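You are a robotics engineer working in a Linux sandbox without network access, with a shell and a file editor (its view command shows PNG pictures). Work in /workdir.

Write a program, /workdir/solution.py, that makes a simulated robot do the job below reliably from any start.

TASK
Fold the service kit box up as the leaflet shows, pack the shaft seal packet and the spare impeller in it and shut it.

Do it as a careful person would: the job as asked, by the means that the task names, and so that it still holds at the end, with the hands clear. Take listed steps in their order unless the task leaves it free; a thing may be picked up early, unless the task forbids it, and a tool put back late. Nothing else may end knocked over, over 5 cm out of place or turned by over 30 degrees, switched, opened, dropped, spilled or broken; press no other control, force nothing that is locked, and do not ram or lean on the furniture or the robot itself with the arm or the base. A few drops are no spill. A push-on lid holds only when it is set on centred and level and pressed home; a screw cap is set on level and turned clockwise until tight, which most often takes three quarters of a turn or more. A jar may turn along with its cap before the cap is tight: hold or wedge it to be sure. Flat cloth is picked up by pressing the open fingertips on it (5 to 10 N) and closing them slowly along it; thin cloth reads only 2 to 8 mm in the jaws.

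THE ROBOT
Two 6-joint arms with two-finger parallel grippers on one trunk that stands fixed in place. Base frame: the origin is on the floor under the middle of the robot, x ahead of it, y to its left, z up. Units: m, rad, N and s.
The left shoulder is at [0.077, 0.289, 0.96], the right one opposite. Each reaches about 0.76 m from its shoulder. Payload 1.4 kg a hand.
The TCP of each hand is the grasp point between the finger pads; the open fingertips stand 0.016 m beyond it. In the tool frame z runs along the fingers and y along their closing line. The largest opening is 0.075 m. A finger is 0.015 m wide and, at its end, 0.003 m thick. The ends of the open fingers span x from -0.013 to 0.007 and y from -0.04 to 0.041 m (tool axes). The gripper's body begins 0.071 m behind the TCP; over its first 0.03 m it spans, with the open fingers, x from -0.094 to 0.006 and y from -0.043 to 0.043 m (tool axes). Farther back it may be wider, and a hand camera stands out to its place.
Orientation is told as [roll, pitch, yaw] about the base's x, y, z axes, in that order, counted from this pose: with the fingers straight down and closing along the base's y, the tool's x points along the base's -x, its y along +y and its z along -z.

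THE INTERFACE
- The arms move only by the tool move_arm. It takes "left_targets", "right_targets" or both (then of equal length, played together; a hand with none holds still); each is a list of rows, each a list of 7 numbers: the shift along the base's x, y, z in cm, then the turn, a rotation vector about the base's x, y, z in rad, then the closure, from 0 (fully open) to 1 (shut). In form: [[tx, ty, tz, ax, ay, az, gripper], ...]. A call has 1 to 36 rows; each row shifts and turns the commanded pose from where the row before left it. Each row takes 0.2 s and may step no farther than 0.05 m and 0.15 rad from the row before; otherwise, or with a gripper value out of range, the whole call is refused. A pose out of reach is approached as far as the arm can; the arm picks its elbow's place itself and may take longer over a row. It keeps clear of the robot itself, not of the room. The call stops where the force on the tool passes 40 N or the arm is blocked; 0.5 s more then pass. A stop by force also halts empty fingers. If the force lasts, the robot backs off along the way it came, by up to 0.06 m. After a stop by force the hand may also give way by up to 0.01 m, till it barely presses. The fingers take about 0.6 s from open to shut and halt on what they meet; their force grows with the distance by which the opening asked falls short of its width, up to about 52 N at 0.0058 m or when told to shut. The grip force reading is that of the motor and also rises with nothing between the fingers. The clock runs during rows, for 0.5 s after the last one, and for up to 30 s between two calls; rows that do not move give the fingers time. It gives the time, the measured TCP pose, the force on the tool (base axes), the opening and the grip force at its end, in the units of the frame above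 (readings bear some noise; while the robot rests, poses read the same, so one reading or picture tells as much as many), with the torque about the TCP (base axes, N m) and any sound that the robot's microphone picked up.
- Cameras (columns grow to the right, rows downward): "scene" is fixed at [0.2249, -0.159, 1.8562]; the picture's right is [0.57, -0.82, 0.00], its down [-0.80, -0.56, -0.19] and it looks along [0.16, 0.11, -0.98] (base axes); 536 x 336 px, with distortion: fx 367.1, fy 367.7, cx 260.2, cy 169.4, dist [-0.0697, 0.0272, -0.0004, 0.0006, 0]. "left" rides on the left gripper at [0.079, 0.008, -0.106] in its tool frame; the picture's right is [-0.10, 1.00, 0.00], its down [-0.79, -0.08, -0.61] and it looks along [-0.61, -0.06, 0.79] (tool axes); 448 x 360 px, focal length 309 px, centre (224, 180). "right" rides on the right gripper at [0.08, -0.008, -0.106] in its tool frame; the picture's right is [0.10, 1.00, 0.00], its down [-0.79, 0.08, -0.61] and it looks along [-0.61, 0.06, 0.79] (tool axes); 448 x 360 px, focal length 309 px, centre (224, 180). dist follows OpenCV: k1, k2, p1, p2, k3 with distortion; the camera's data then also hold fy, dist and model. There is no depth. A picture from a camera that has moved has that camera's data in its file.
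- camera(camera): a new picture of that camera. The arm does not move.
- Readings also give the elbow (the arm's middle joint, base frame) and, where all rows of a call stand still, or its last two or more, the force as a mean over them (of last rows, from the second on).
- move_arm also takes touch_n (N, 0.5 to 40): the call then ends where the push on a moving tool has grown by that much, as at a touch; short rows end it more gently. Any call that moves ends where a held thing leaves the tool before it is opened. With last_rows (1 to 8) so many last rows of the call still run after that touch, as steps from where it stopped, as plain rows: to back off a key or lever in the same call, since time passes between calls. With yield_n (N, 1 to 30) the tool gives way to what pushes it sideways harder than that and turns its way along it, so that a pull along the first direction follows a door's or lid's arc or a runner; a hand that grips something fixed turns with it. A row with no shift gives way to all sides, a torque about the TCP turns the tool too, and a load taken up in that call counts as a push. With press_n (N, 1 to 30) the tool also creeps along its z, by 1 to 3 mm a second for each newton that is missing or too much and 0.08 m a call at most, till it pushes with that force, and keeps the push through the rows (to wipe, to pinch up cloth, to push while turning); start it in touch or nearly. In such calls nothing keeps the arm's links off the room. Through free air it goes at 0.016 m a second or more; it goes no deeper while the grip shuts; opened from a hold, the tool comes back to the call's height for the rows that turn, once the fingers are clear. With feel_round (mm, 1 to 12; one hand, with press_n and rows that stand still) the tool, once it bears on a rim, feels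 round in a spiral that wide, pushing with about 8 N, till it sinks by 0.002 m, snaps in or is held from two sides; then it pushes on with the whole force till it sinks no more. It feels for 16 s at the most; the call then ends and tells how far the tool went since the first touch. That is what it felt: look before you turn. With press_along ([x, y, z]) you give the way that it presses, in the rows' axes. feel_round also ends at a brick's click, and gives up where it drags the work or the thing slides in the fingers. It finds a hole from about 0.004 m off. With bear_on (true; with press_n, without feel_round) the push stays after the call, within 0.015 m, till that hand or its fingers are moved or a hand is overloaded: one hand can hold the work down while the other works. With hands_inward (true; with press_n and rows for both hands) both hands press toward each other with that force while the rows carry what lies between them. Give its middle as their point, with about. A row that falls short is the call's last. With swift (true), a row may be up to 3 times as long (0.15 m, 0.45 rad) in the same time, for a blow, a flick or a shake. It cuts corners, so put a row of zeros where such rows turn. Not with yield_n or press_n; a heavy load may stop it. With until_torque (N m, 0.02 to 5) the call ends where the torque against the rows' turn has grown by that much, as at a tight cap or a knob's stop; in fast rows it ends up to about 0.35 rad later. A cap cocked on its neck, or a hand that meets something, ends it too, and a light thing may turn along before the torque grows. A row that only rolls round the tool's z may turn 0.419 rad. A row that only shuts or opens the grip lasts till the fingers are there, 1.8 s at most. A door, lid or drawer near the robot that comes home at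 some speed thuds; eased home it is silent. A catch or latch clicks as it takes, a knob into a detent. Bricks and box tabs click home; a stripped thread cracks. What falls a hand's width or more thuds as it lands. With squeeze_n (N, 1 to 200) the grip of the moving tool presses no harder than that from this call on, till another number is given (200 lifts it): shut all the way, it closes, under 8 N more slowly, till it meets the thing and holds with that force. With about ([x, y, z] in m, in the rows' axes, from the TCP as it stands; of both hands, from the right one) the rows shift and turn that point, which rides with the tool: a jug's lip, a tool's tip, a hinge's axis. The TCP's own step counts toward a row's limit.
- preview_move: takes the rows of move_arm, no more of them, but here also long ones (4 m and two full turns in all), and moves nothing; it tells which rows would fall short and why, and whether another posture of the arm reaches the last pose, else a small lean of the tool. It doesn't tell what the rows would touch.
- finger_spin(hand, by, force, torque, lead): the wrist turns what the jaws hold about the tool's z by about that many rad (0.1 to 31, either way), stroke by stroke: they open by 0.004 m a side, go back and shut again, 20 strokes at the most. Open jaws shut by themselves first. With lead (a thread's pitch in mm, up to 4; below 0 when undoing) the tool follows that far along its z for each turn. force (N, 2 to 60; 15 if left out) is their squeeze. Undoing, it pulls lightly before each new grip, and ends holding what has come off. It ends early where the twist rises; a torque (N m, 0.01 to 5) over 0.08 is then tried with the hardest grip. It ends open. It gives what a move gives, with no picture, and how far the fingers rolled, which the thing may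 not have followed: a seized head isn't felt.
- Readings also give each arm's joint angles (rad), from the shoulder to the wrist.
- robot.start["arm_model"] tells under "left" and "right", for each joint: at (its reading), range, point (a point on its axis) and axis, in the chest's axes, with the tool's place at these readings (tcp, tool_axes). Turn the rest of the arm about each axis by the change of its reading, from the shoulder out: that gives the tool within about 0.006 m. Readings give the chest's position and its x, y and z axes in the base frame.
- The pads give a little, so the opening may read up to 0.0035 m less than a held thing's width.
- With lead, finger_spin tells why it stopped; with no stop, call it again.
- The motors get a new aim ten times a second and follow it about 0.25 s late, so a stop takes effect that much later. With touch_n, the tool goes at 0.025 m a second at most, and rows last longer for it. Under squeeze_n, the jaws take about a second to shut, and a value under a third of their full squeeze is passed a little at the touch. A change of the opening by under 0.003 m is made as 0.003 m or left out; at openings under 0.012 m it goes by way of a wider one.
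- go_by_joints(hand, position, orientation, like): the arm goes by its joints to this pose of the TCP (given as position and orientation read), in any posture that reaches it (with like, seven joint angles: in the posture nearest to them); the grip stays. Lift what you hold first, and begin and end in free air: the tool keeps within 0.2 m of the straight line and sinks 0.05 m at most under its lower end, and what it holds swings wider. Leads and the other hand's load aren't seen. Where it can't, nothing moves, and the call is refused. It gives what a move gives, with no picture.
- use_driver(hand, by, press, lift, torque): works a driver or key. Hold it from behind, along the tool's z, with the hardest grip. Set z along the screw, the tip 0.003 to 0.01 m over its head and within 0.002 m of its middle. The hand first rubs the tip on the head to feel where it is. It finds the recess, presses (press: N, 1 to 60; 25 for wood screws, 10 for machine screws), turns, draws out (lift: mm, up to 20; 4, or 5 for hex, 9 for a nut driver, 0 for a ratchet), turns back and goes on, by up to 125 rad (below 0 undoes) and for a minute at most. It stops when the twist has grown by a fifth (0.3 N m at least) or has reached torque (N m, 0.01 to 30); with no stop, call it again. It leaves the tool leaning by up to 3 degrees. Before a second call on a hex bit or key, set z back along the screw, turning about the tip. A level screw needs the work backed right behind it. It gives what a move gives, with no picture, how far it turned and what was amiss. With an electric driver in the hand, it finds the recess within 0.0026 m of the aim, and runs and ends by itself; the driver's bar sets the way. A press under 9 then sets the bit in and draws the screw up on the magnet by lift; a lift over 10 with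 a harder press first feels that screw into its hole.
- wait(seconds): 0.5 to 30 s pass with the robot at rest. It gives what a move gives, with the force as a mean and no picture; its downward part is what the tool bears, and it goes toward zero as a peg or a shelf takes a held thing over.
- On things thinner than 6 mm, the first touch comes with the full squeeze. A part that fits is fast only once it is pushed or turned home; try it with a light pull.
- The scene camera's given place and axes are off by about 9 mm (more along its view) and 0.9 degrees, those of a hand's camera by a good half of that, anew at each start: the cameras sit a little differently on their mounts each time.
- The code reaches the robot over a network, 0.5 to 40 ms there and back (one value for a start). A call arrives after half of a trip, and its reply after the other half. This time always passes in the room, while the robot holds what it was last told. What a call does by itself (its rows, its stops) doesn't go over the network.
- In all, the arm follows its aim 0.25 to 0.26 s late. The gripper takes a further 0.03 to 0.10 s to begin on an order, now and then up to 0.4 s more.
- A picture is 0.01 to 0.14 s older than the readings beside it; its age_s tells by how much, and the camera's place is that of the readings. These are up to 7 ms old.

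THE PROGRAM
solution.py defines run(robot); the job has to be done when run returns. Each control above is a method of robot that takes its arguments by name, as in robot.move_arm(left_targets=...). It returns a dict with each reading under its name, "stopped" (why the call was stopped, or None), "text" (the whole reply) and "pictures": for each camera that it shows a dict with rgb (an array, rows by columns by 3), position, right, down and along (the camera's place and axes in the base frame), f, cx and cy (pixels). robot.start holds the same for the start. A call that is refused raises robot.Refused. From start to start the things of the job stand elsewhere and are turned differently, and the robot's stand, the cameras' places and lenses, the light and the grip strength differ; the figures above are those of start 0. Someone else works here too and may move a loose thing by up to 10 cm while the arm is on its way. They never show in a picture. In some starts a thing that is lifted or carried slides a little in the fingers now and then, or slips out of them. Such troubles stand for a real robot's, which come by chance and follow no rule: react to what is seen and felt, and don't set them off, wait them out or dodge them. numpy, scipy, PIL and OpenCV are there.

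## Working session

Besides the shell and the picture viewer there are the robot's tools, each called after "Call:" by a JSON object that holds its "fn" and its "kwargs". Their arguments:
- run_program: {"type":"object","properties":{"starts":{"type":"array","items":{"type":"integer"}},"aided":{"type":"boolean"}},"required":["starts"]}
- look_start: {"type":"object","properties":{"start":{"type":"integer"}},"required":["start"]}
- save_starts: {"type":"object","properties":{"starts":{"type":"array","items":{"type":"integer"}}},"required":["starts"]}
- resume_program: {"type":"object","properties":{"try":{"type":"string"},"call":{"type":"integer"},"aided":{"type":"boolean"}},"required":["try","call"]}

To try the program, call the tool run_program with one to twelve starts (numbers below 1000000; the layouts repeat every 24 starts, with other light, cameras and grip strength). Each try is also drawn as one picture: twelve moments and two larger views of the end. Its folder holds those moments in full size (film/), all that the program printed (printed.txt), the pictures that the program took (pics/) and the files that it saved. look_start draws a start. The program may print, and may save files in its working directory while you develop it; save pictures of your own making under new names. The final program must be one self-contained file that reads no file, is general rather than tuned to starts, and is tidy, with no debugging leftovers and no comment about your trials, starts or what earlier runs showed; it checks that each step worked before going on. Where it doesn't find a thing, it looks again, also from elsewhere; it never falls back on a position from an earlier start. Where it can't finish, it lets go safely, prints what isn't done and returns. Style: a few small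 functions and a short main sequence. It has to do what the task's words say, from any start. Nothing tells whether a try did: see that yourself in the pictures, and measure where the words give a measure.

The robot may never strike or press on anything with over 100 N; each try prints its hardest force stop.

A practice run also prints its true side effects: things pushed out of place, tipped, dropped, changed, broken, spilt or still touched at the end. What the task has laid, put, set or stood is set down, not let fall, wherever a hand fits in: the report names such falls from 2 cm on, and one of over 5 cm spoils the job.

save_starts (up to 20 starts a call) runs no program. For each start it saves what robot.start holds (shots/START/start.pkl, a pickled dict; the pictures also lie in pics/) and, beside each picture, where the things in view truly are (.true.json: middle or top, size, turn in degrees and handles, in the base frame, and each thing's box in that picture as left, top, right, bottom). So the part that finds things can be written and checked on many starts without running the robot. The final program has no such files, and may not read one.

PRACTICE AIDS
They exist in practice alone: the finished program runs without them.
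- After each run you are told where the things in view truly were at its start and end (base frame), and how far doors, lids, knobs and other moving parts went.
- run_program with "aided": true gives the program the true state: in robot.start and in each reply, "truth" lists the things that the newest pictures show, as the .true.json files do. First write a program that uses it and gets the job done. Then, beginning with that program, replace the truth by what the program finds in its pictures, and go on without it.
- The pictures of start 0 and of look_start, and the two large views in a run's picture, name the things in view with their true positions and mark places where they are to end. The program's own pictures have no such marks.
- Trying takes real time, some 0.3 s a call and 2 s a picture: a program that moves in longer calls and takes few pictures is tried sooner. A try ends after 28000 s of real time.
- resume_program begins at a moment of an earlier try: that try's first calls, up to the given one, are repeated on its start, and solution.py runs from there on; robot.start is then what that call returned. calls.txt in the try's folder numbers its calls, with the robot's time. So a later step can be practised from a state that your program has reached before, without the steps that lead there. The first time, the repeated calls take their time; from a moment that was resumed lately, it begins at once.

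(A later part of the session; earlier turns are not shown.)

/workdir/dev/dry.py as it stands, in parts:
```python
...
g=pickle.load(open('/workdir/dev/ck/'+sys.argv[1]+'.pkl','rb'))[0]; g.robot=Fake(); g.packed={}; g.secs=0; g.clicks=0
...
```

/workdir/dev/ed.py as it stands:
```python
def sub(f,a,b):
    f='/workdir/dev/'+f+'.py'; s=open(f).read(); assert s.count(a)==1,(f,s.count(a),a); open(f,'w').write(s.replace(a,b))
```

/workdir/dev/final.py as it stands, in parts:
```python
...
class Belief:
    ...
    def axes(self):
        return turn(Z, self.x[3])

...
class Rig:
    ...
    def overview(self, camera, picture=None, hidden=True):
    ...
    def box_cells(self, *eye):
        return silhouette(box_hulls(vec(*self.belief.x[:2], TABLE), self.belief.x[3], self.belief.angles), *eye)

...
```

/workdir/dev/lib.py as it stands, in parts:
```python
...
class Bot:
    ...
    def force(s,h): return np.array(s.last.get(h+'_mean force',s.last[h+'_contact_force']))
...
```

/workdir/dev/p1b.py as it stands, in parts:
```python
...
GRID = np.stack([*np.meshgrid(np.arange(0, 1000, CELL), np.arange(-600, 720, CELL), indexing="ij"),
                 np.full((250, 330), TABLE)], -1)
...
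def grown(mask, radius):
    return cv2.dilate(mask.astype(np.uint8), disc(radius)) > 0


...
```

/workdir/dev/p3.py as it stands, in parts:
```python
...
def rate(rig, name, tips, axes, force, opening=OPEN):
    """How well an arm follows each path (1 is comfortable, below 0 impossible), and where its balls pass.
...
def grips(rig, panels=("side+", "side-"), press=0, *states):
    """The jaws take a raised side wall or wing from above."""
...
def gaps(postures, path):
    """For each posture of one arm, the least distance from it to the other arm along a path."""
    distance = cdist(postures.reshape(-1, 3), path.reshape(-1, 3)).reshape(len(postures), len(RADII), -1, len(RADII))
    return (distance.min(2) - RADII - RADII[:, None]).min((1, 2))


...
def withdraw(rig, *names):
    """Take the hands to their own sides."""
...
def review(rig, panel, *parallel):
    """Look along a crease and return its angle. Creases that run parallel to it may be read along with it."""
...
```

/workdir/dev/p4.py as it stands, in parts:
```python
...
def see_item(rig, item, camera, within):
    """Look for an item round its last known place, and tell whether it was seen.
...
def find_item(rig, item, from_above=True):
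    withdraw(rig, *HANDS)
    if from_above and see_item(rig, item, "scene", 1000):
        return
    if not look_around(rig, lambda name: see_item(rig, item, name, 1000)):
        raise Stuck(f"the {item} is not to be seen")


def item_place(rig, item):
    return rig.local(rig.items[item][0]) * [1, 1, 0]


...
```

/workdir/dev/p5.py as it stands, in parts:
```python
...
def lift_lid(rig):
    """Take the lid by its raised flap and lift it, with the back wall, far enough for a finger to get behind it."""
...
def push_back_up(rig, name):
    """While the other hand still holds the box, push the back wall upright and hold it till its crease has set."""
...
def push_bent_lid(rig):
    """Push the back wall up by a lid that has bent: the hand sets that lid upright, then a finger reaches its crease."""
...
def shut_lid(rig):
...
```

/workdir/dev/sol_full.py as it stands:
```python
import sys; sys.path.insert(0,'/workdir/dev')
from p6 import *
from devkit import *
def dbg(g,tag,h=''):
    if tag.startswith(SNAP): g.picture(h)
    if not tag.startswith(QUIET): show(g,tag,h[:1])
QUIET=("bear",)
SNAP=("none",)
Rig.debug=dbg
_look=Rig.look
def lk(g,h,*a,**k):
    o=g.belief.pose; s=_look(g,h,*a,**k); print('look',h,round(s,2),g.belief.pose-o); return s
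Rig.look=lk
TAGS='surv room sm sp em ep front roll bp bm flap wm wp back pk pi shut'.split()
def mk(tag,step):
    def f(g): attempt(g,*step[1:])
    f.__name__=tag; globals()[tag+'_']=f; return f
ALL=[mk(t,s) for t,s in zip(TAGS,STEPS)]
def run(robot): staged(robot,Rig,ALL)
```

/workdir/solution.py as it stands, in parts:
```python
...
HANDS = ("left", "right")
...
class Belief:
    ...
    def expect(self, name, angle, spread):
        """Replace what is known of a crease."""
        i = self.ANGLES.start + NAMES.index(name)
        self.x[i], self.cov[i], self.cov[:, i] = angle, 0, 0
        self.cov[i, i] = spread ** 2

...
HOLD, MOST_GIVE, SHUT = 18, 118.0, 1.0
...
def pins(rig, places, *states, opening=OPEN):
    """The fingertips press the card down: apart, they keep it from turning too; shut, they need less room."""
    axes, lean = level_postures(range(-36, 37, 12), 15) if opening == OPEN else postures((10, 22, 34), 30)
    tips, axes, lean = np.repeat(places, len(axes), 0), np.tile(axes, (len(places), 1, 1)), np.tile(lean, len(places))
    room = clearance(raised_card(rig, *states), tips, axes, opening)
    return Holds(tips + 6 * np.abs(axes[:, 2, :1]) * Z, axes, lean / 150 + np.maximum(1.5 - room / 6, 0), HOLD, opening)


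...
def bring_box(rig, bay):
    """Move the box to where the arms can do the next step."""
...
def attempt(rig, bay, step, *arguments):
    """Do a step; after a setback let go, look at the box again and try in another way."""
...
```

```bash
cd /workdir/dev; cat > e3.py <<'E'
from ed import sub
sub('p5','''def shut_lid(rig):
''','''def shut_lid(rig):
    if rig.retries % 2:
        review(rig, "back", "lid")
''')
sub('p4','''    allowed = ~grown(~rig.table | rig.leaflet | far & rig.box_cells(overview.eye), 2) & (GRID[..., 0] < 860)
''','''    lookalikes = far & (grown(rig.leaflet, 8) | rig.box_cells(overview.eye))
    allowed = ~grown(~rig.table | rig.leaflet | lookalikes, 2) & (GRID[..., 0] < 860)
''')
sub('p4','''    if score < -2.5:
        return
''','''    if score < -2.5:
        return find_item(rig, item, from_above=False)
''')
sub('p4','''    if see_item(rig, item, name, 130) and np.linalg.norm(item_place(rig, item) - before) < 35:
''','''    seen = see_item(rig, item, name, 130)
    if seen and np.linalg.norm(item_place(rig, item) - before) < 35:
''')
sub('p4','''    withdraw(rig, name)
    find_item(rig, item)
''','''    find_item(rig, item, from_above=seen)
''')
sub('p4','''see_item(rig, neighbour, "scene", 1000)''','''see_item(rig, neighbour, "scene", 130)''')
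sub('p6','''see_item(rig, item, "scene", 1000)''','''see_item(rig, item, "scene", 130)''')
E
python e3.py; python t70.py; grep -n "1000\|130" p4.py p6.py | grep see_item
```

```text
True [280.7 141.9  39. ]
see impeller scene [226.8 165.3] 0 0.73
see impeller scene [622.5 -99.6] 0 0.84
see impeller scene [622.4 -99.5] 0 0.84
(np.float64(0.5898894287501482), 'right') 0.8296248013876381 (np.float64(0.3793620484782483), 'right') [[ 512. -136.  740.]
 [ 512. -152.  740.]
 [ 512. -168.  740.]
 [ 496. -120.  740.]]
p4.py:51:    if from_above and see_item(rig, item, "scene", 1000):
p4.py:53:    if not look_around(rig, lambda name: see_item(rig, item, name, 1000)):
p4.py:157:        if not see_item(rig, item, name, 130):
p4.py:225:    seen = see_item(rig, item, name, 130)
p4.py:257:        see_item(rig, neighbour, "scene", 130)
p4.py:298:    inside = rig.retries and not see_item(rig, item, "scene", 1000) and lies_in_box(rig, item)
p6.py:116:            see_item(rig, item, "scene", 130)
```

```bash
cd /workdir/dev; cat >> sol_full.py <<'E'
import p5,p3
def provoke_(g):
    k=int(os.getcwd().split('start')[-1]) if 'start' in os.getcwd() else 1400
    if k>2000: return
    top={0:0.85,1:1.0,2:0.7}[k//3%3]
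    def step(g):
        if k%2 and not g.retries: withdraw(g,lift_lid(g)); withdraw(g,*HANDS); g.belief.expect('back',5,10)
        pf,gr=p5.panel_frame,p5.grips
        p5.panel_frame=lambda r,n,**a: pf(r,n,**({**a,'back':0,'lid':a['back']*top} if 'back' in a else a))
        p5.grips=lambda r,*a: pins(r,np.array([[x,100,3] for x in (-20,0,20)]),{'lid':90*top},opening=SHUT)
        try: push_back_up(g,lift_lid(g))
        finally: p5.panel_frame,p5.grips=pf,gr
    attempt(g,'back',step)
    g.belief.expect('back',42,6); print('provoked'); review(g,'back','lid')
ALL.insert(TAGS.index('back'),provoke_)
E
cp sol_full.py ../solution.py; cd ..; cat > dev/t77.py <<'E'
import sys,runpy
sys.argv=['dry',sys.argv[1]]
d=runpy.run_path('/workdir/dev/dry.py'); g=d['g']; import p5,p6,copy,pickle
p6.bring_box(g,'back')
s=pickle.dumps(g.belief.x)
for b,l in ((15,40),(8,57),(0,30)):
    g.belief.x[:]=pickle.loads(s); g.belief.expect('back',b,2); g.belief.expect('lid',l,2); p5.push_bent_lid(g); print()
g.belief.expect('back',0,2); g.belief.expect('lid',0,2); d['provoke_'](g)
E
for s in 1313 1316 1320 1323; do python dev/t77.py 132_start${s}_wp 2>&1 | cut -c1-200 & done; wait
```

```text
bring back [485.4  -2.9  39.3] [421.9  48.9   8.4]
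slide left 1.43 [-86.5  48.   26.5] [-16.3  80.3   0. ] -31
share -1.73 left (0, 180, 0) hold [-86.5 -48.   26.5] [ 0.   6.4 -7.7] [-0.  -7.7 -6.4]

share -1.63 left (-35, 180, -6) hold [86.5  9.6 26.5] [ 0.   3.4 -9.4] [0.  9.4 3.4]

share -1.66 left (0, 180, 0) hold [-86.5 -48.   26.5] [ 0.   6.4 -7.7] [-0.  -7.7 -6.4]

share -0.54 left (0, 180, -6) hold [-20.  100.    4.7] [ 0.   5.6 -8.3] [-8.7  4.1  2.8]
left 0.97 (0, 180, 0, -27)
provoked
peer left 0.96 [165.   0.]
coarse 42.0 0.0 
bring back [490.8  -3.8  38.7] [421.6  47.6   8.8]
slide left 1.41 [-86.5  48.   26.5] [-21.9  83.4   0. ] -30
share -1.83 left (0, 180, -6) hold [-86.5 -48.   26.5] [ 0.   6.4 -7.7] [-0.  -7.7 -6.4]

share -1.57 left (-35, 180, -6) hold [86.5  9.6 26.5] [ 0.   3.4 -9.4] [0.  9.4 3.4]

share -2.08 left (-35, 180, -12) hold [-86.5 -28.8  26.5] [ 0.   6.4 -7.7] [-0.  -7.7 -6.4]

share -0.55 left (0, 180, -6) hold [-20.  100.    4.7] [ 0.   5.6 -8.3] [-8.7  4.1  2.8]
left 0.97 (0, 180, 0, -27)
provoked
peer left 0.96 [165.   0.]
coarse 42.0 0.0 
bring back [485.7  -2.1  39.4] [403.5  38.   12.6]
slide left 1.45 [-86.5  48.   26.5] [-38.1  83.2   0. ] -27
share -1.82 left (0, 180, 0) hold [-86.5 -48.   26.5] [ 0.   6.4 -7.7] [-0.  -7.7 -6.4]

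share -0.5 left (-35, 180, 0) hold [86.5  9.6 26.5] [ 0.   3.4 -9.4] [0.  9.4 3.4]

share -1.6 left (0, 180, -6) hold [-86.5  -9.6  26.5] [ 0.   1.7 -9.8] [0.  9.8 1.7]

share -0.57 left (35, 180, -6) hold [-20.  100.    4.7] [ 0.   5.6 -8.3] [-8.7  4.1  2.8]
left 0.96 (0, 180, 0, -27)
provoked
peer right 0.95 [195.   0.]
coarse 42.0 0.0 
bring back [458.7 -11.8  17.1] [436.3  51.4   8.7]
slide right 1.5 [-86.5 -28.8  26.5] [-2.9 67.   0. ] -8
share -1.91 left (0, 180, 0) hold [-86.5 -48.   26.5] [ 0.   6.4 -7.7] [-0.  -7.7 -6.4]

share -1.43 left (0, 180, 0) hold [-86.5  -9.6  26.5] [ 0.   1.7 -9.8] [0.  9.8 1.7]

share -1.84 left (0, 180, 0) hold [-86.5 -28.8  26.5] [ 0.   6.4 -7.7] [-0.  -7.7 -6.4]

share -0.61 left (35, 180, -6) hold [  0. 100.   3.] [ 2.8  4.8 -8.3] [-8.7  5.  -0. ]
left 0.97 (0, 180, 0, -27)
provoked
peer left 0.96 [165.   0.]
coarse 42.0 0.0 
```

```bash
cd /workdir; cat > dev/t78.py <<'E'
import sys,runpy
sys.argv=['dry',sys.argv[1]]
d=runpy.run_path('/workdir/dev/dry.py'); g=d['g']; import p3,p5,p6,copy,pickle
from p6 import *
p6.bring_box(g,'back')
so=p3.share_out
def spy(rig,tips,axes,force,opening,cost,holds):
    w,a=rate(rig,'left',tips,axes,force,opening); i=(w-cost).argmax()
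    print('work',(w-cost).max().round(2),[rate(rig,'left',tips[i:i+1,k:k+1],axes[i:i+1,k:k+1],force[k:k+1],opening[k:k+1])[0][0].round(1).item() for k in range(tips.shape[1])])
    h,b=rate(rig,'right',holds.tips[:,None],holds.axes[:,None],np.array([-8*Z]),0); print('hold',np.sort(h-holds.cost)[-4:],np.sort(holds.cost)[:5])
    print(tips[i].round().astype(int)[:,1:].tolist())
    n,i,j=so(rig,tips,axes,force,opening,cost,holds); print(w[i],cost[i],h[j],holds.cost[j],gaps(b[j],a[i])); return n,i,j
p3.share_out=spy
s=pickle.dumps(g.belief.x)
for b,l in ((15,40),(8,57),(0,30)):
    g.belief.x[:]=pickle.loads(s); g.belief.expect('back',b,2); g.belief.expect('lid',l,2); p5.push_bent_lid(g); print()
E
python dev/t78.py 132_start1323_wp
```

```text
bring back [490.8  -3.8  38.7] [421.6  47.6   8.8]
slide left 1.41 [-86.5  48.   26.5] [-21.9  83.4   0. ] -30
work 0.92 [1.0, 1.0, 1.0, 1.0, 1.0, 1.0, 1.0, 1.0, 1.0, 1.0, 1.0, 1.0, 1.0, 1.0, 1.0]
hold [-2.9 -2.8 -2.8 -2.8] [3.3 3.3 3.4 3.5 3.5]
[[264, 78], [264, 17], [237, 22], [209, 27], [181, 32], [153, 37], [125, 42], [122, 46], [118, 50], [113, 54], [107, 57], [101, 59], [94, 61], [88, 62], [94, 101]]
share -1.83 0.9538492687473821 0.02938775510204082 0.8993106133599126 3.6515844841285294 [ 96.  112.9]
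left (0, 180, -6) hold [-86.5 -48.   26.5] [ 0.   6.4 -7.7] [-0.  -7.7 -6.4]

work 0.96 [1.0, 1.0, 1.0, 1.0, 1.0, 1.0, 1.0, 1.0, 1.0, 1.0, 1.0, 1.0, 1.0, 1.0, 1.0]
hold [-2.7 -2.6 -2.1 -1.6] [1.8 1.9 2.  2.1 2.4]
[[244, 78], [244, 12], [222, 16], [199, 20], [176, 24], [153, 28], [131, 31], [129, 36], [125, 40], [121, 44], [117, 48], [112, 51], [108, 54], [102, 56], [108, 94]]
share -1.57 0.9541483528363691 0.14605442176870748 0.4296539698829853 2.0530856853348656 [53.3 46.3]
left (-35, 180, -6) hold [86.5  9.6 26.5] [ 0.   3.4 -9.4] [0.  9.4 3.4]

work 0.59 [1.0, 0.9, 1.0, 1.0, 1.0, 1.0, 1.0, 1.0, 1.0, 1.0, 0.9, 0.9, 0.9, 0.9, 0.9]
hold [-2.7 -2.7 -2.7 -2.4] [2.4 2.4 2.8 2.9 3.3]
[[307, 78], [307, 16], [271, 21], [235, 26], [198, 31], [162, 36], [126, 41], [122, 46], [118, 50], [113, 54], [107, 58], [100, 60], [93, 62], [85, 63], [93, 102]]
share -2.08 0.8230386680935342 0.23421768707482993 0.9046488080010326 3.574215889990013 [60.7 78.2]
left (-35, 180, -12) hold [-86.5 -28.8  26.5] [ 0.   6.4 -7.7] [-0.  -7.7 -6.4]
```

```bash
cd /workdir; cat > dev/t79.py <<'E'
import sys,runpy
sys.argv=['dry',sys.argv[1]]
d=runpy.run_path('/workdir/dev/dry.py'); g=d['g']; import p3,p5,p6,copy,pickle
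from p6 import *
p6.bring_box(g,'back')
for b,l in ((15,40),(8,57)):
    g.belief.expect('back',b,2); g.belief.expect('lid',l,2)
    for s in (95,100,105,110,115,120):
        holds=grips(g, ("side+", "side-"), 8, {"back": s-l-6, "lid": l+6})
        h,_=rate(g,'right',holds.tips[:,None],holds.axes[:,None],np.array([-8*Z]),0); j=(h-holds.cost).argmax()
        print(l,s,h[j].round(2),holds.cost[j].round(2),holds.tips[j],holds.axes[j,:,2],holds.axes[j,:,0])
E
python dev/t79.py 132_start1323_wp
```

```text
bring back [490.8  -3.8  38.7] [421.6  47.6   8.8]
slide left 1.41 [-86.5  48.   26.5] [-21.9  83.4   0. ] -30
40 95 0.91 0.07 [-86.5 -48.   26.5] [ 0.   0.2 -1. ] [-0.  -1.  -0.2]
40 100 0.91 0.07 [-86.5 -48.   26.5] [ 0.   0.2 -1. ] [-0.  -1.  -0.2]
40 105 0.91 0.2 [-86.5 -28.8  26.5] [ 0.   0.5 -0.9] [-0.  -0.9 -0.5]
40 110 0.89 0.27 [86.5 -9.6 26.5] [ 0.   0.6 -0.8] [-0.  -0.8 -0.6]
40 115 0.9 0.71 [-86.5 -28.8  26.5] [ 0.   0.6 -0.8] [-0.  -0.8 -0.6]
40 120 0.9 2.91 [-86.5 -28.8  26.5] [ 0.   0.6 -0.8] [-0.  -0.8 -0.6]
57 95 0.91 0.0 [-86.5 -48.   26.5] [ 0.  0. -1.] [-0. -1.  0.]
57 100 0.91 0.07 [-86.5 -48.   26.5] [ 0.   0.2 -1. ] [-0.  -1.  -0.2]
57 105 0.91 0.07 [-86.5 -48.   26.5] [ 0.   0.2 -1. ] [-0.  -1.  -0.2]
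57 110 0.91 0.2 [-86.5 -28.8  26.5] [ 0.   0.5 -0.9] [-0.  -0.9 -0.5]
57 115 0.9 0.71 [-86.5 -28.8  26.5] [ 0.   0.6 -0.8] [-0.  -0.8 -0.6]
57 120 0.9 1.55 [-86.5 -28.8  26.5] [ 0.   0.6 -0.8] [-0.  -0.8 -0.6]
```

```bash
cd /workdir/dev; python - <<'E'
from ed import sub
sub('p5','np.clip(116 - bent, 55, 80)','np.clip(108 - bent, 52, 75)')
sub('p5','"lid": bent + 10}','"lid": bent + 6}')
sub('p6','(40, 60), (30, 22))','(30, 60), (30, 19))')
E
cd ..; python dev/t77.py 132_start1323_wp 2>&1 | cut -c1-200; python dev/dry.py 132_start1313_wp back pk pi shut | cut -c1-160; cmp dev/sol_full.py solution.py
```

```text
bring back [490.8  -3.8  38.7] [421.6  47.6   8.8]
slide left 1.41 [-86.5  48.   26.5] [-21.9  83.4   0. ] -30
share 1.12 left (0, 180, -6) hold [-86.5 -28.8  26.5] [ 0.   6.4 -7.7] [-0.  -7.7 -6.4]

share 1.16 left (0, 180, 0) hold [-86.5 -28.8  26.5] [ 0.   6.4 -7.7] [-0.  -7.7 -6.4]

share 0.78 left (-35, 180, -12) hold [-86.5 -28.8  26.5] [ 0.   6.4 -7.7] [-0.  -7.7 -6.4]

share -0.55 left (0, 180, -6) hold [-20.  100.    4.7] [ 0.   5.6 -8.3] [-8.7  4.1  2.8]
left 0.97 (0, 180, 0, -27)
provoked
peer left 0.96 [165.   0.]
coarse 42.0 0.0 
bring back [485.4  -2.9  39.3] [421.9  48.9   8.4]
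slide left 1.43 [-86.5  48.   26.5] [-16.3  80.3   0. ] -31
share 1.15 left (0, 180, -12) hold [-86.5 -28.8  26.5] [ 0.   6.4 -7.7] [-0.  -7.7 -6.4]
left 0.96 (0, 180, 0, -27)
peer left 0.96 [165.   0.]
coarse 42.0 0.029307887946844444 == back 0.9 90 [ 578. -232.] [ 611. -119.]
carry packet right 1.1 [ 115.3 -300.1    1.6] [ 2.6  0.1 -9.7] [30.9  3.   4.6] [-9.7  0.  -2.6]
carry packet right 1.1 [ 115.3 -300.1    1.6] [ 2.6  0.1 -9.7] [30.9  3.   4.6] [-9.7  0.  -2.6]
peer right 0.87 [210  12]
carry packet left 1.12 [ 1.2 -0.2  1. ] [ 1.7 -0.3 -9.8] [30.2  3.   4. ] [-9.8  0.  -1.7]
carry packet left 1.12 [ 1.2 -0.2  1. ] [ 1.7 -0.3 -9.8] [30.2  3.   4. ] [-9.8  0.  -1.7]
peer left 0.98 [150   0]
carry packet left 1.12 [ 1.2 -0.2  1. ] [ 1.7 -0.3 -9.8] [30.2  3.   4. ] [-9.8  0.  -1.7]
carry packet left 1.12 [ 1.2 -0.2  1. ] [ 1.7 -0.3 -9.8] [30.2  3.   4. ] [-9.8  0.  -1.7]
peer left 0.98 [150   0]
carry packet left 1.12 [ 1.2 -0.2  1. ] [ 1.7 -0.3 -9.8] [30.2  3.   4. ] [-9.8  0.  -1.7]
carry packet left 1.12 [ 1.2 -0.2  1. ] [ 1.7 -0.3 -9.8] [30.2  3.   4. ] [-9.8  0.  -1.7]
peer left 0.98 [150   0]
carry packet left 1.12 [ 1.2 -0.2  1. ] [ 1.7 -0.3 -9.8] [30.2  3.   4. ] [-9.8  0.  -1.7]
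carry packet left 1.12 [ 1.2 -0.2  1. ] [ 1.7 -0.3 -9.8] [30.2  3.   4. ] [-9.8  0.  -1.7]
peer left 0.98 [150   0]
carry packet left 1.12 [ 1.2 -0.2  1. ] [ 1.7 -0.3 -9.8] [30.2  3.   4. ] [-9.8  0.  -1.7]
carry packet left 1.12 [ 1.2 -0.2  1. ] [ 1.7 -0.3 -9.8] [30.2  3.   4. ] [-9.8  0.  -1.7]
peer left 0.98 [150   0]
== pk 1.8 136 [ 611. -119.]
carry impeller right 0.76 [ 165.8 -192.3    2.5] [ 4.1  1.1 -9.1] [-39.7   3.    5.5] [-9.1  0.  -4.2]
carry impeller right 0.76 [ 165.8 -192.3    2.5] [ 4.1  1.1 -9.1] [-39.7   3.    5.5] [-9.1  0.  -4.2]
peer right 0.99 [210   0]
== pi 0.4 23
left 0.95 (0, 180, 0)
right 0.96 (0, 0, 0)
peer right 0.96 [195.   0.]
coarse 90.0 == shut 0.7 86
```

Call:
{"fn": "run_program", "kwargs": {"starts": [2019,2023,2025,1400,1403,1406,1409,1412,1415,1418,1421,1407], "aided": true}}

```text
start 2019: the program ran to its end; ended at 1235 s after 581 calls; force stops 0; side effects: none; picture: runs/135_start2019/film.png
truly, at the start (base frame, m): service kit box middle [0.377, 0.13, 0.741], turned 60.0 degrees; shaft seal packet middle [0.538, -0.136, 0.749], turned -14.0 degrees; service kit box inside top [0.376, 0.13, 0.743], turned 60.0 degrees; spare impeller middle [0.641, -0.002, 0.748], turned -165.0 degrees; service kit box back wall middle [0.287, 0.181, 0.741], turned to -0.0 degrees (shut 90.0, open 0.0); service kit box right side middle [0.433, 0.228, 0.741], turned to -0.0 degrees (shut 90.0, open 0.0); service kit box right back ear middle [0.344, 0.278, 0.741], turned to 0.0 degrees (shut 90.0, open 0.0); service kit box left side middle [0.321, 0.031, 0.741], turned to -0.0 degrees (shut 90.0, open 0.0); service kit box front wall middle [0.467, 0.079, 0.741], turned to -0.0 degrees (shut 90.0, open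 0.0); service kit box left back ear middle [0.232, 0.082, 0.741], turned to 0.0 degrees (shut 90.0, open 0.0); service kit box lid middle [0.202, 0.229, 0.741], turned to 0.0 degrees (shut 90.0, open 0.0); service kit box right front ear middle [0.522, 0.177, 0.741], turned to -0.0 degrees (shut 90.0, open 0.0); service kit box wall top middle [0.493, 0.064, 0.741], turned to -0.0 degrees (shut 90.0, open 0.0); service kit box right lid wing middle [0.25, 0.319, 0.741], turned to 0.0 degrees (shut 90.0, open 0.0); service kit box left front ear middle [0.411, -0.019, 0.741], turned to -0.0 degrees (shut 90.0, open 0.0); service kit box inner wall middle [0.519, 0.05, 0.741], turned to -0.0 degrees (shut 90.0, open 0.0)
truly, at the end (base frame, m): service kit box middle [0.425, 0.048, 0.741], turned 7.0 degrees; shaft seal packet middle [0.459, 0.054, 0.752], turned 7.0 degrees; service kit box inside top [0.424, 0.05, 0.743], turned 7.0 degrees; spare impeller middle [0.387, 0.046, 0.751], turned 178.0 degrees; service kit box wall top middle [0.434, -0.025, 0.795], turned to 85.8 degrees (shut 90.0, open 0.0); leaflet middle [0.589, 0.451, 0.873], turned -30.0 degrees; service kit box front wall middle [0.434, -0.028, 0.768], turned to 89.5 degrees (shut 90.0, open 0.0); service kit box inner wall middle [0.433, -0.021, 0.769], turned to 93.5 degrees (shut 90.0, open 0.0); service kit box lid flap middle [0.433, -0.016, 0.769], turned to 86.0 degrees (shut 90.0, open 0.0); service kit box left back ear middle [0.359, 0.114, 0.768], turned to 89.5 degrees (shut 90.0, open 0.0); service kit box right front ear middle [0.491, -0.018, 0.768], turned to 89.6 degrees (shut 90.0, open 0.0); service kit box left side middle [0.339, 0.038, 0.768], turned to 90.2 degrees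 (shut 90.0, open 0.0); service kit box right back ear middle [0.473, 0.128, 0.768], turned to 89.5 degrees (shut 90.0, open 0.0); service kit box lid middle [0.424, 0.055, 0.793], turned to 93.8 degrees (shut 90.0, open 0.0)
truly, parts that move: service kit box back wall turns from 90 (shut) to 0 (open) degrees: -0 at the start, -1.7 to 90.5 on the way, 87.7 at the end; service kit box right side turns from 90 (shut) to 0 (open) degrees: -0 at the start, -0 to 147.2 on the way, 89.6 at the end; service kit box right back ear turns from 90 (shut) to 0 (open) degrees: 0 at the start, -29.1 to 147.2 on the way, 89.5 at the end; service kit box left side turns from 90 (shut) to 0 (open) degrees: -0 at the start, -0 to 150.8 on the way, 90.2 at the end; service kit box front wall turns from 90 (shut) to 0 (open) degrees: -0 at the start, -0 to 90.5 on the way, 89.5 at the end; service kit box left back ear turns from 90 (shut) to 0 (open) degrees: 0 at the start, -44.1 to 148.2 on the way, 89.5 at the end; service kit box lid turns from 90 (shut) to 0 (open) degrees: 0 at the start, -0.5 to 93.8 on the way, 93.8 at the end; service kit box right front ear turns from 90 (shut) to 0 (open) degrees: -0 at the start, -29.2 to 147.6 on the way, 89.6 at the end

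start 2023: the program ran to its end; ended at 1337 s after 654 calls; force stops 1, the hardest at 40 N; side effects: none; picture: runs/135_start2023/film.png
truly, at the start (base frame, m): service kit box middle [0.505, 0.152, 0.741], turned 30.0 degrees; shaft seal packet middle [0.485, -0.172, 0.749], turned 76.0 degrees; service kit box inside top [0.504, 0.154, 0.743], turned 30.0 degrees; spare impeller middle [0.357, -0.129, 0.748], turned -65.0 degrees; service kit box lid flap middle [0.358, 0.408, 0.741], turned to 0.0 degrees (shut 90.0, open 0.0); service kit box lid middle [0.405, 0.327, 0.741], turned to 0.0 degrees (shut 90.0, open 0.0); service kit box right lid wing middle [0.492, 0.381, 0.741], turned to 0.0 degrees (shut 90.0, open 0.0); service kit box left lid wing middle [0.314, 0.279, 0.741], turned to 0.0 degrees (shut 90.0, open 0.0); service kit box back wall middle [0.453, 0.242, 0.741], turned to -0.0 degrees (shut 90.0, open 0.0); service kit box right back ear middle [0.552, 0.297, 0.741], turned to 0.0 degrees (shut 90.0, open 0.0); service kit box left back ear middle [0.356, 0.185, 0.741], turned to 0.0 degrees (shut 90.0, open 0.0)
truly, at the end (base frame, m): service kit box middle [0.424, 0.053, 0.741], turned 9.0 degrees; shaft seal packet middle [0.447, 0.062, 0.752], turned 9.0 degrees; service kit box inside top [0.423, 0.054, 0.743], turned 9.0 degrees; spare impeller middle [0.384, 0.047, 0.751], turned -88.0 degrees; service kit box wall top middle [0.435, -0.02, 0.795], turned to 87.8 degrees (shut 90.0, open 0.0); service kit box front wall middle [0.436, -0.023, 0.768], turned to 89.5 degrees (shut 90.0, open 0.0); service kit box inner wall middle [0.435, -0.016, 0.769], turned to 91.4 degrees (shut 90.0,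 open 0.0); service kit box lid flap middle [0.434, -0.012, 0.772], turned to 87.1 degrees (shut 90.0, open 0.0); service kit box left back ear middle [0.356, 0.116, 0.768], turned to 89.5 degrees (shut 90.0, open 0.0); service kit box back wall middle [0.411, 0.129, 0.768], turned to 87.7 degrees (shut 90.0, open 0.0); service kit box left side middle [0.338, 0.039, 0.768], turned to 90.1 degrees (shut 90.0, open 0.0); service kit box right front ear middle [0.492, -0.011, 0.768], turned to 89.6 degrees (shut 90.0, open 0.0); service kit box left lid wing middle [0.343, 0.044, 0.774], turned to 94.3 degrees (shut 90.0, open 0.0); service kit box right back ear middle [0.469, 0.134, 0.768], turned to 89.5 degrees (shut 90.0, open 0.0); service kit box lid middle [0.422, 0.06, 0.794], turned to 92.6 degrees (shut 90.0, open 0.0)
truly, parts that move: service kit box lid flap turns from 90 (shut) to 0 (open) degrees: 0 at the start, 0 to 123.8 on the way, 87.1 at the end; service kit box lid turns from 90 (shut) to 0 (open) degrees: 0 at the start, -0.6 to 92.6 on the way, 92.6 at the end; service kit box right lid wing turns from 90 (shut) to 0 (open) degrees: 0 at the start, 0 to 170.2 on the way, 97.6 at the end; service kit box left lid wing turns from 90 (shut) to 0 (open) degrees: 0 at the start, 0 to 163.9 on the way, 94.3 at the end; service kit box back wall turns from 90 (shut) to 0 (open) degrees: -0 at the start, -1.2 to 90.5 on the way, 87.7 at the end; service kit box right back ear turns from 90 (shut) to 0 (open) degrees: 0 at the start, -39.8 to 147.1 on the way, 89.5 at the end; service kit box left back ear turns from 90 (shut) to 0 (open) degrees: 0 at the start, -53.5 to 147.7 on the way, 89.5 at the end; service kit box left side turns from 90 (shut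) to 0 (open) degrees: -0 at the start, -0 to 153.5 on the way, 90.1 at the end

start 2025: the program ran to its end; ended at 1222 s after 592 calls; force stops 0; side effects: none; picture: runs/135_start2025/film.png
truly, at the start (base frame, m): service kit box middle [0.285, 0.142, 0.741], turned 40.0 degrees; shaft seal packet middle [0.557, -0.002, 0.749], turned -164.0 degrees; service kit box inside top [0.284, 0.143, 0.743], turned 40.0 degrees; spare impeller middle [0.445, -0.078, 0.748], turned -162.0 degrees; service kit box left front ear middle [0.264, -0.009, 0.741], turned to -0.0 degrees (shut 90.0, open 0.0); service kit box inner wall middle [0.389, 0.017, 0.741], turned to -0.0 degrees (shut 90.0, open 0.0); service kit box wall top middle [0.37, 0.04, 0.741], turned to -0.0 degrees (shut 90.0, open 0.0); service kit box front wall middle [0.351, 0.063, 0.741], turned to -0.0 degrees (shut 90.0, open 0.0); service kit box left side middle [0.198, 0.07, 0.741], turned to -0.0 degrees (shut 90.0, open 0.0); service kit box right side middle [0.372, 0.214, 0.741], turned to -0.0 degrees (shut 90.0, open 0.0); service kit box back wall middle [0.219, 0.221, 0.741], turned to -0.0 degrees (shut 90.0, open 0.0); service kit box right back ear middle [0.307, 0.293, 0.741], turned to 0.0 degrees (shut 90.0, open 0.0); service kit box right front ear middle [0.438, 0.135, 0.741], turned to -0.0 degrees (shut 90.0, open 0.0); service kit box left back ear middle [0.133, 0.149, 0.741], turned to 0.0 degrees (shut 90.0, open 0.0); service kit box lid middle [0.157, 0.297, 0.741], turned to 0.0 degrees (shut 90.0, open 0.0); service kit box right lid wing middle [0.233, 0.365, 0.741], turned to 0.0 degrees (shut 90.0, open 0.0)
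truly, at the end (base frame, m): service kit box middle [0.39, 0.006, 0.741], turned 10.0 degrees; shaft seal packet middle [0.422, 0.014, 0.752], turned -170.0 degrees; service kit box inside top [0.389, 0.007, 0.743], turned 10.0 degrees; spare impeller middle [0.36, 0.0, 0.751], turned -178.0 degrees; service kit box wall top middle [0.402, -0.067, 0.795], turned to 86.7 degrees (shut 90.0, open 0.0); leaflet middle [0.555, 0.391, 0.873], turned -41.0 degrees; service kit box front wall middle [0.403, -0.07, 0.768], turned to 89.5 degrees (shut 90.0, open 0.0); service kit box inner wall middle [0.401, -0.063, 0.769], turned to 92.6 degrees (shut 90.0, open 0.0); service kit box lid flap middle [0.401, -0.059, 0.774], turned to 87.8 degrees (shut 90.0, open 0.0); service kit box right front ear middle [0.459, -0.057, 0.768], turned to 89.6 degrees (shut 90.0, open 0.0); service kit box left side middle [0.304, -0.009, 0.768], turned to 90.0 degrees (shut 90.0, open 0.0); service kit box lid middle [0.389, 0.013, 0.795], turned to 91.9 degrees (shut 90.0, open 0.0); service kit box left back ear middle [0.321, 0.069, 0.768], turned to 89.5 degrees (shut 90.0, open 0.0); service kit box back wall middle [0.377, 0.082, 0.768], turned to 87.6 degrees (shut 90.0, open 0.0); service kit box right back ear middle [0.434, 0.088, 0.768], turned to 89.5 degrees (shut 90.0, open 0.0); service kit box right lid wing middle [0.47, 0.023, 0.775], turned to 90.6 degrees (shut 90.0, open 0.0)
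truly, parts that move: service kit box left front ear turns from 90 (shut) to 0 (open) degrees: -0 at the start, -40.6 to 148.5 on the way, 89.6 at the end; service kit box inner wall turns from 90 (shut) to 0 (open) degrees: -0 at the start, -1.5 to 110.2 on the way, 92.6 at the end; service kit box wall top turns from 90 (shut) to 0 (open) degrees: -0 at the start, -0.1 to 98.4 on the way, 86.7 at the end; service kit box front wall turns from 90 (shut) to 0 (open) degrees: -0 at the start, -0 to 90.5 on the way, 89.5 at the end; service kit box left side turns from 90 (shut) to 0 (open) degrees: -0 at the start, -0 to 149.9 on the way, 90 at the end; service kit box right side turns from 90 (shut) to 0 (open) degrees: -0 at the start, -0 to 154.9 on the way, 89.5 at the end; service kit box back wall turns from 90 (shut) to 0 (open) degrees: -0 at the start, -4.1 to 90.5 on the way, 87.6 at the end; service kit box right back ear turns from 90 (shut) to 0 (open) degrees: 0 at the start, -58.4 to 146.7 on the way, 89.5 at the end

start 1400: the program ran to its end; ended at 1902 s after 923 calls; force stops 0; side effects: none; picture: runs/135_start1400/film.png
truly, at the start (base frame, m): service kit box middle [0.388, 0.226, 0.741], turned 28.0 degrees; shaft seal packet middle [0.597, 0.011, 0.749], turned 83.0 degrees; service kit box inside top [0.387, 0.227, 0.743], turned 28.0 degrees; spare impeller middle [0.521, -0.056, 0.748], turned 74.0 degrees; service kit box left back ear middle [0.24, 0.263, 0.741], turned to 0.0 degrees (shut 90.0, open 0.0); service kit box back wall middle [0.34, 0.317, 0.741], turned to -0.0 degrees (shut 90.0, open 0.0); service kit box left side middle [0.288, 0.172, 0.741], turned to -0.0 degrees (shut 90.0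, open 0.0); service kit box left lid wing middle [0.202, 0.358, 0.741], turned to 0.0 degrees (shut 90.0, open 0.0); service kit box lid middle [0.293, 0.403, 0.741], turned to 0.0 degrees (shut 90.0, open 0.0); service kit box left front ear middle [0.337, 0.082, 0.741], turned to -0.0 degrees (shut 90.0, open 0.0); service kit box right back ear middle [0.44, 0.369, 0.741], turned to 0.0 degrees (shut 90.0, open 0.0); service kit box front wall middle [0.437, 0.135, 0.741], turned to -0.0 degrees (shut 90.0, open 0.0); service kit box right side middle [0.488, 0.279, 0.741], turned to -0.0 degrees (shut 90.0, open 0.0); service kit box wall top middle [0.451, 0.108, 0.741], turned to -0.0 degrees (shut 90.0, open 0.0); service kit box right lid wing middle [0.382, 0.454, 0.741], turned to 0.0 degrees (shut 90.0, open 0.0); service kit box lid flap middle [0.249, 0.486, 0.741], turned to 0.0 degrees (shut 90.0, open 0.0)
truly, at the end (base frame, m): service kit box middle [0.449, -0.067, 0.741], turned 5.0 degrees; shaft seal packet middle [0.478, -0.065, 0.752], turned 6.0 degrees; service kit box inside top [0.449, -0.065, 0.743], turned 5.0 degrees; spare impeller middle [0.412, -0.073, 0.751], turned 54.0 degrees; service kit box left lid wing middle [0.353, 0.103, 0.806], turned to 97.3 degrees (shut 90.0, open 0.0); service kit box lid flap middle [0.428, 0.161, 0.844], turned to 104.0 degrees (shut 90.0, open 0.0); service kit box lid middle [0.432, 0.12, 0.788], turned to 30.0 degrees (shut 90.0, open 0.0); service kit box left back ear middle [0.386, -0.005, 0.767], turned to 100.1 degrees (shut 90.0, open 0.0); service kit box back wall middle [0.44, 0.036, 0.744], turned to 5.5 degrees (shut 90.0, open 0.0); service kit box left side middle [0.364, -0.075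, 0.768], turned to 91.4 degrees (shut 90.0, open 0.0); service kit box right lid wing middle [0.512, 0.118, 0.806], turned to 97.0 degrees (shut 90.0, open 0.0); service kit box right back ear middle [0.5, 0.013, 0.768], turned to 86.8 degrees (shut 90.0, open 0.0); service kit box wall top middle [0.457, -0.14, 0.795], turned to 83.4 degrees (shut 90.0, open 0.0); service kit box front wall middle [0.457, -0.144, 0.768], turned to 89.5 degrees (shut 90.0, open 0.0); service kit box inner wall middle [0.456, -0.137, 0.769], turned to 95.8 degrees (shut 90.0, open 0.0); service kit box right side middle [0.536, -0.059, 0.768], turned to 89.3 degrees (shut 90.0, open 0.0)
truly, parts that move: service kit box left back ear turns from 90 (shut) to 0 (open) degrees: 0 at the start, -41 to 172 on the way, 100.1 at the end; service kit box back wall turns from 90 (shut) to 0 (open) degrees: -0 at the start, -5.1 to 42.3 on the way, 5.5 at the end; service kit box left side turns from 90 (shut) to 0 (open) degrees: -0 at the start, -0.1 to 150 on the way, 91.4 at the end; service kit box left lid wing turns from 90 (shut) to 0 (open) degrees: 0 at the start, 0 to 170.1 on the way, 97.3 at the end; service kit box lid turns from 90 (shut) to 0 (open) degrees: 0 at the start, -0.3 to 95.4 on the way, 30 at the end; service kit box left front ear turns from 90 (shut) to 0 (open) degrees: -0 at the start, -41.1 to 148 on the way, 89.6 at the end; service kit box right back ear turns from 90 (shut) to 0 (open) degrees: 0 at the start, -42.3 to 147.4 on the way, 86.8 at the end; service kit box front wall turns from 90 (shut) to 0 (open) degrees: -0 at the start, -0 to 90.5 on the way, 89.5 at the end

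start 1403: the program ran to its end; ended at 1652 s after 815 calls; force stops 0; side effects: none; picture: runs/135_start1403/film.png
truly, at the start (base frame, m): service kit box middle [0.321, 0.095, 0.741], turned 35.0 degrees; shaft seal packet middle [0.615, -0.089, 0.749], turned -44.0 degrees; service kit box inside top [0.32, 0.096, 0.743], turned 35.0 degrees; spare impeller middle [0.589, -0.188, 0.748], turned -150.0 degrees; service kit box back wall middle [0.262, 0.179, 0.741], turned to -0.0 degrees (shut 90.0, open 0.0); service kit box right side middle [0.414, 0.16, 0.741], turned to -0.0 degrees (shut 90.0, open 0.0); service kit box right back ear middle [0.354, 0.244, 0.741], turned to 0.0 degrees (shut 90.0, open 0.0); service kit box left side middle [0.229, 0.029, 0.741], turned to -0.0 degrees (shut 90.0, open 0.0); service kit box front wall middle [0.381, 0.01, 0.741], turned to -0.0 degrees (shut 90.0, open 0.0); service kit box left back ear middle [0.17, 0.113, 0.741], turned to 0.0 degrees (shut 90.0, open 0.0); service kit box lid middle [0.205, 0.259, 0.741], turned to 0.0 degrees (shut 90.0, open 0.0); service kit box wall top middle [0.398, -0.014, 0.741], turned to -0.0 degrees (shut 90.0, open 0.0); service kit box right front ear middle [0.472, 0.076, 0.741], turned to -0.0 degrees (shut 90.0, open 0.0); service kit box left front ear middle [0.288, -0.054, 0.741], turned to -0.0 degrees (shut 90.0, open 0.0); service kit box right lid wing middle [0.287, 0.321, 0.741], turned to 0.0 degrees (shut 90.0, open 0.0); service kit box inner wall middle [0.415, -0.038, 0.741], turned to -0.0 degrees (shut 90.0, open 0.0)
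truly, at the end (base frame, m): service kit box middle [0.437, -0.192, 0.741], turned 52.0 degrees; shaft seal packet middle [0.45, -0.17, 0.752], turned 51.0 degrees; service kit box inside top [0.436, -0.191, 0.743], turned 52.0 degrees; spare impeller middle [0.407, -0.223, 0.751], turned 6.0 degrees; service kit box right lid wing middle [0.348, -0.022, 0.809], turned to 95.6 degrees (shut 90.0, open 0.0); service kit box lid flap middle [0.26, -0.054, 0.851], turned to 98.3 degrees (shut 90.0, open 0.0); service kit box lid middle [0.291, -0.079, 0.791], turned to 33.4 degrees (shut 90.0, open 0.0); service kit box right back ear middle [0.413, -0.101, 0.768], turned to 87.0 degrees (shut 90.0, open 0.0); service kit box left lid wing middle [0.249, -0.148, 0.809], turned to 94.0 degrees (shut 90.0, open 0.0); service kit box back wall middle [0.356, -0.129, 0.744], turned to 5.4 degrees (shut 90.0, open 0.0); service kit box left side middle [0.384, -0.261, 0.768], turned to 89.5 degrees (shut 90.0, open 0.0); service kit box right side middle [0.49, -0.124, 0.768], turned to 90.0 degrees (shut 90.0, open 0.0); service kit box left back ear middle [0.343, -0.192, 0.768], turned to 87.3 degrees (shut 90.0, open 0.0); service kit box wall top middle [0.495, -0.237, 0.795], turned to 80.0 degrees (shut 90.0, open 0.0); service kit box inner wall middle [0.492, -0.235, 0.77], turned to 99.1 degrees (shut 90.0, open 0.0); service kit box front wall middle [0.498, -0.239, 0.768], turned to 89.6 degrees (shut 90.0, open 0.0)
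truly, parts that move: service kit box back wall turns from 90 (shut) to 0 (open) degrees: -0 at the start, -2.7 to 69.6 on the way, 5.4 at the end; service kit box right side turns from 90 (shut) to 0 (open) degrees: -0 at the start, -0 to 152.5 on the way, 90 at the end; service kit box right back ear turns from 90 (shut) to 0 (open) degrees: 0 at the start, -49.7 to 147 on the way, 87 at the end; service kit box left side turns from 90 (shut) to 0 (open) degrees: -0 at the start, -0 to 154.7 on the way, 89.5 at the end; service kit box front wall turns from 90 (shut) to 0 (open) degrees: -0 at the start, -0 to 90.5 on the way, 89.6 at the end; service kit box left back ear turns from 90 (shut) to 0 (open) degrees: 0 at the start, -57.8 to 147.6 on the way, 87.3 at the end; service kit box lid turns from 90 (shut) to 0 (open) degrees: 0 at the start, -0.6 to 70.1 on the way, 33.4 at the end; service kit box wall top turns from 90 (shut) to 0 (open) degrees: -0 at the start, -0.2 to 98.3 on the way, 80 at the end

start 1406: the program ran to its end; ended at 2097 s after 1054 calls; force stops 0; side effects: none; picture: runs/135_start1406/film.png
truly, at the start (base frame, m): service kit box middle [0.329, 0.16, 0.741], turned 53.0 degrees; shaft seal packet middle [0.714, 0.013, 0.749], turned -110.0 degrees; service kit box inside top [0.328, 0.161, 0.743], turned 53.0 degrees; spare impeller middle [0.527, -0.103, 0.748], turned 18.0 degrees; service kit box right side middle [0.398, 0.25, 0.741], turned to -0.0 degrees (shut 90.0, open 0.0); service kit box right back ear middle [0.316, 0.312, 0.741], turned to 0.0 degrees (shut 90.0, open 0.0); service kit box back wall middle [0.247, 0.223, 0.741], turned to -0.0 degrees (shut 90.0, open 0.0); service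 kit box right front ear middle [0.479, 0.187, 0.741], turned to -0.0 degrees (shut 90.0, open 0.0); service kit box front wall middle [0.411, 0.097, 0.741], turned to -0.0 degrees (shut 90.0, open 0.0); service kit box wall top middle [0.435, 0.079, 0.741], turned to -0.0 degrees (shut 90.0, open 0.0); service kit box left side middle [0.26, 0.07, 0.741], turned to -0.0 degrees (shut 90.0, open 0.0); service kit box inner wall middle [0.458, 0.061, 0.741], turned to -0.0 degrees (shut 90.0, open 0.0); service kit box right lid wing middle [0.229, 0.365, 0.741], turned to 0.0 degrees (shut 90.0, open 0.0); service kit box left back ear middle [0.179, 0.132, 0.741], turned to 0.0 degrees (shut 90.0, open 0.0); service kit box lid middle [0.169, 0.282, 0.741], turned to 0.0 degrees (shut 90.0, open 0.0); service kit box left front ear middle [0.342, 0.008, 0.741], turned to -0.0 degrees (shut 90.0, open 0.0)
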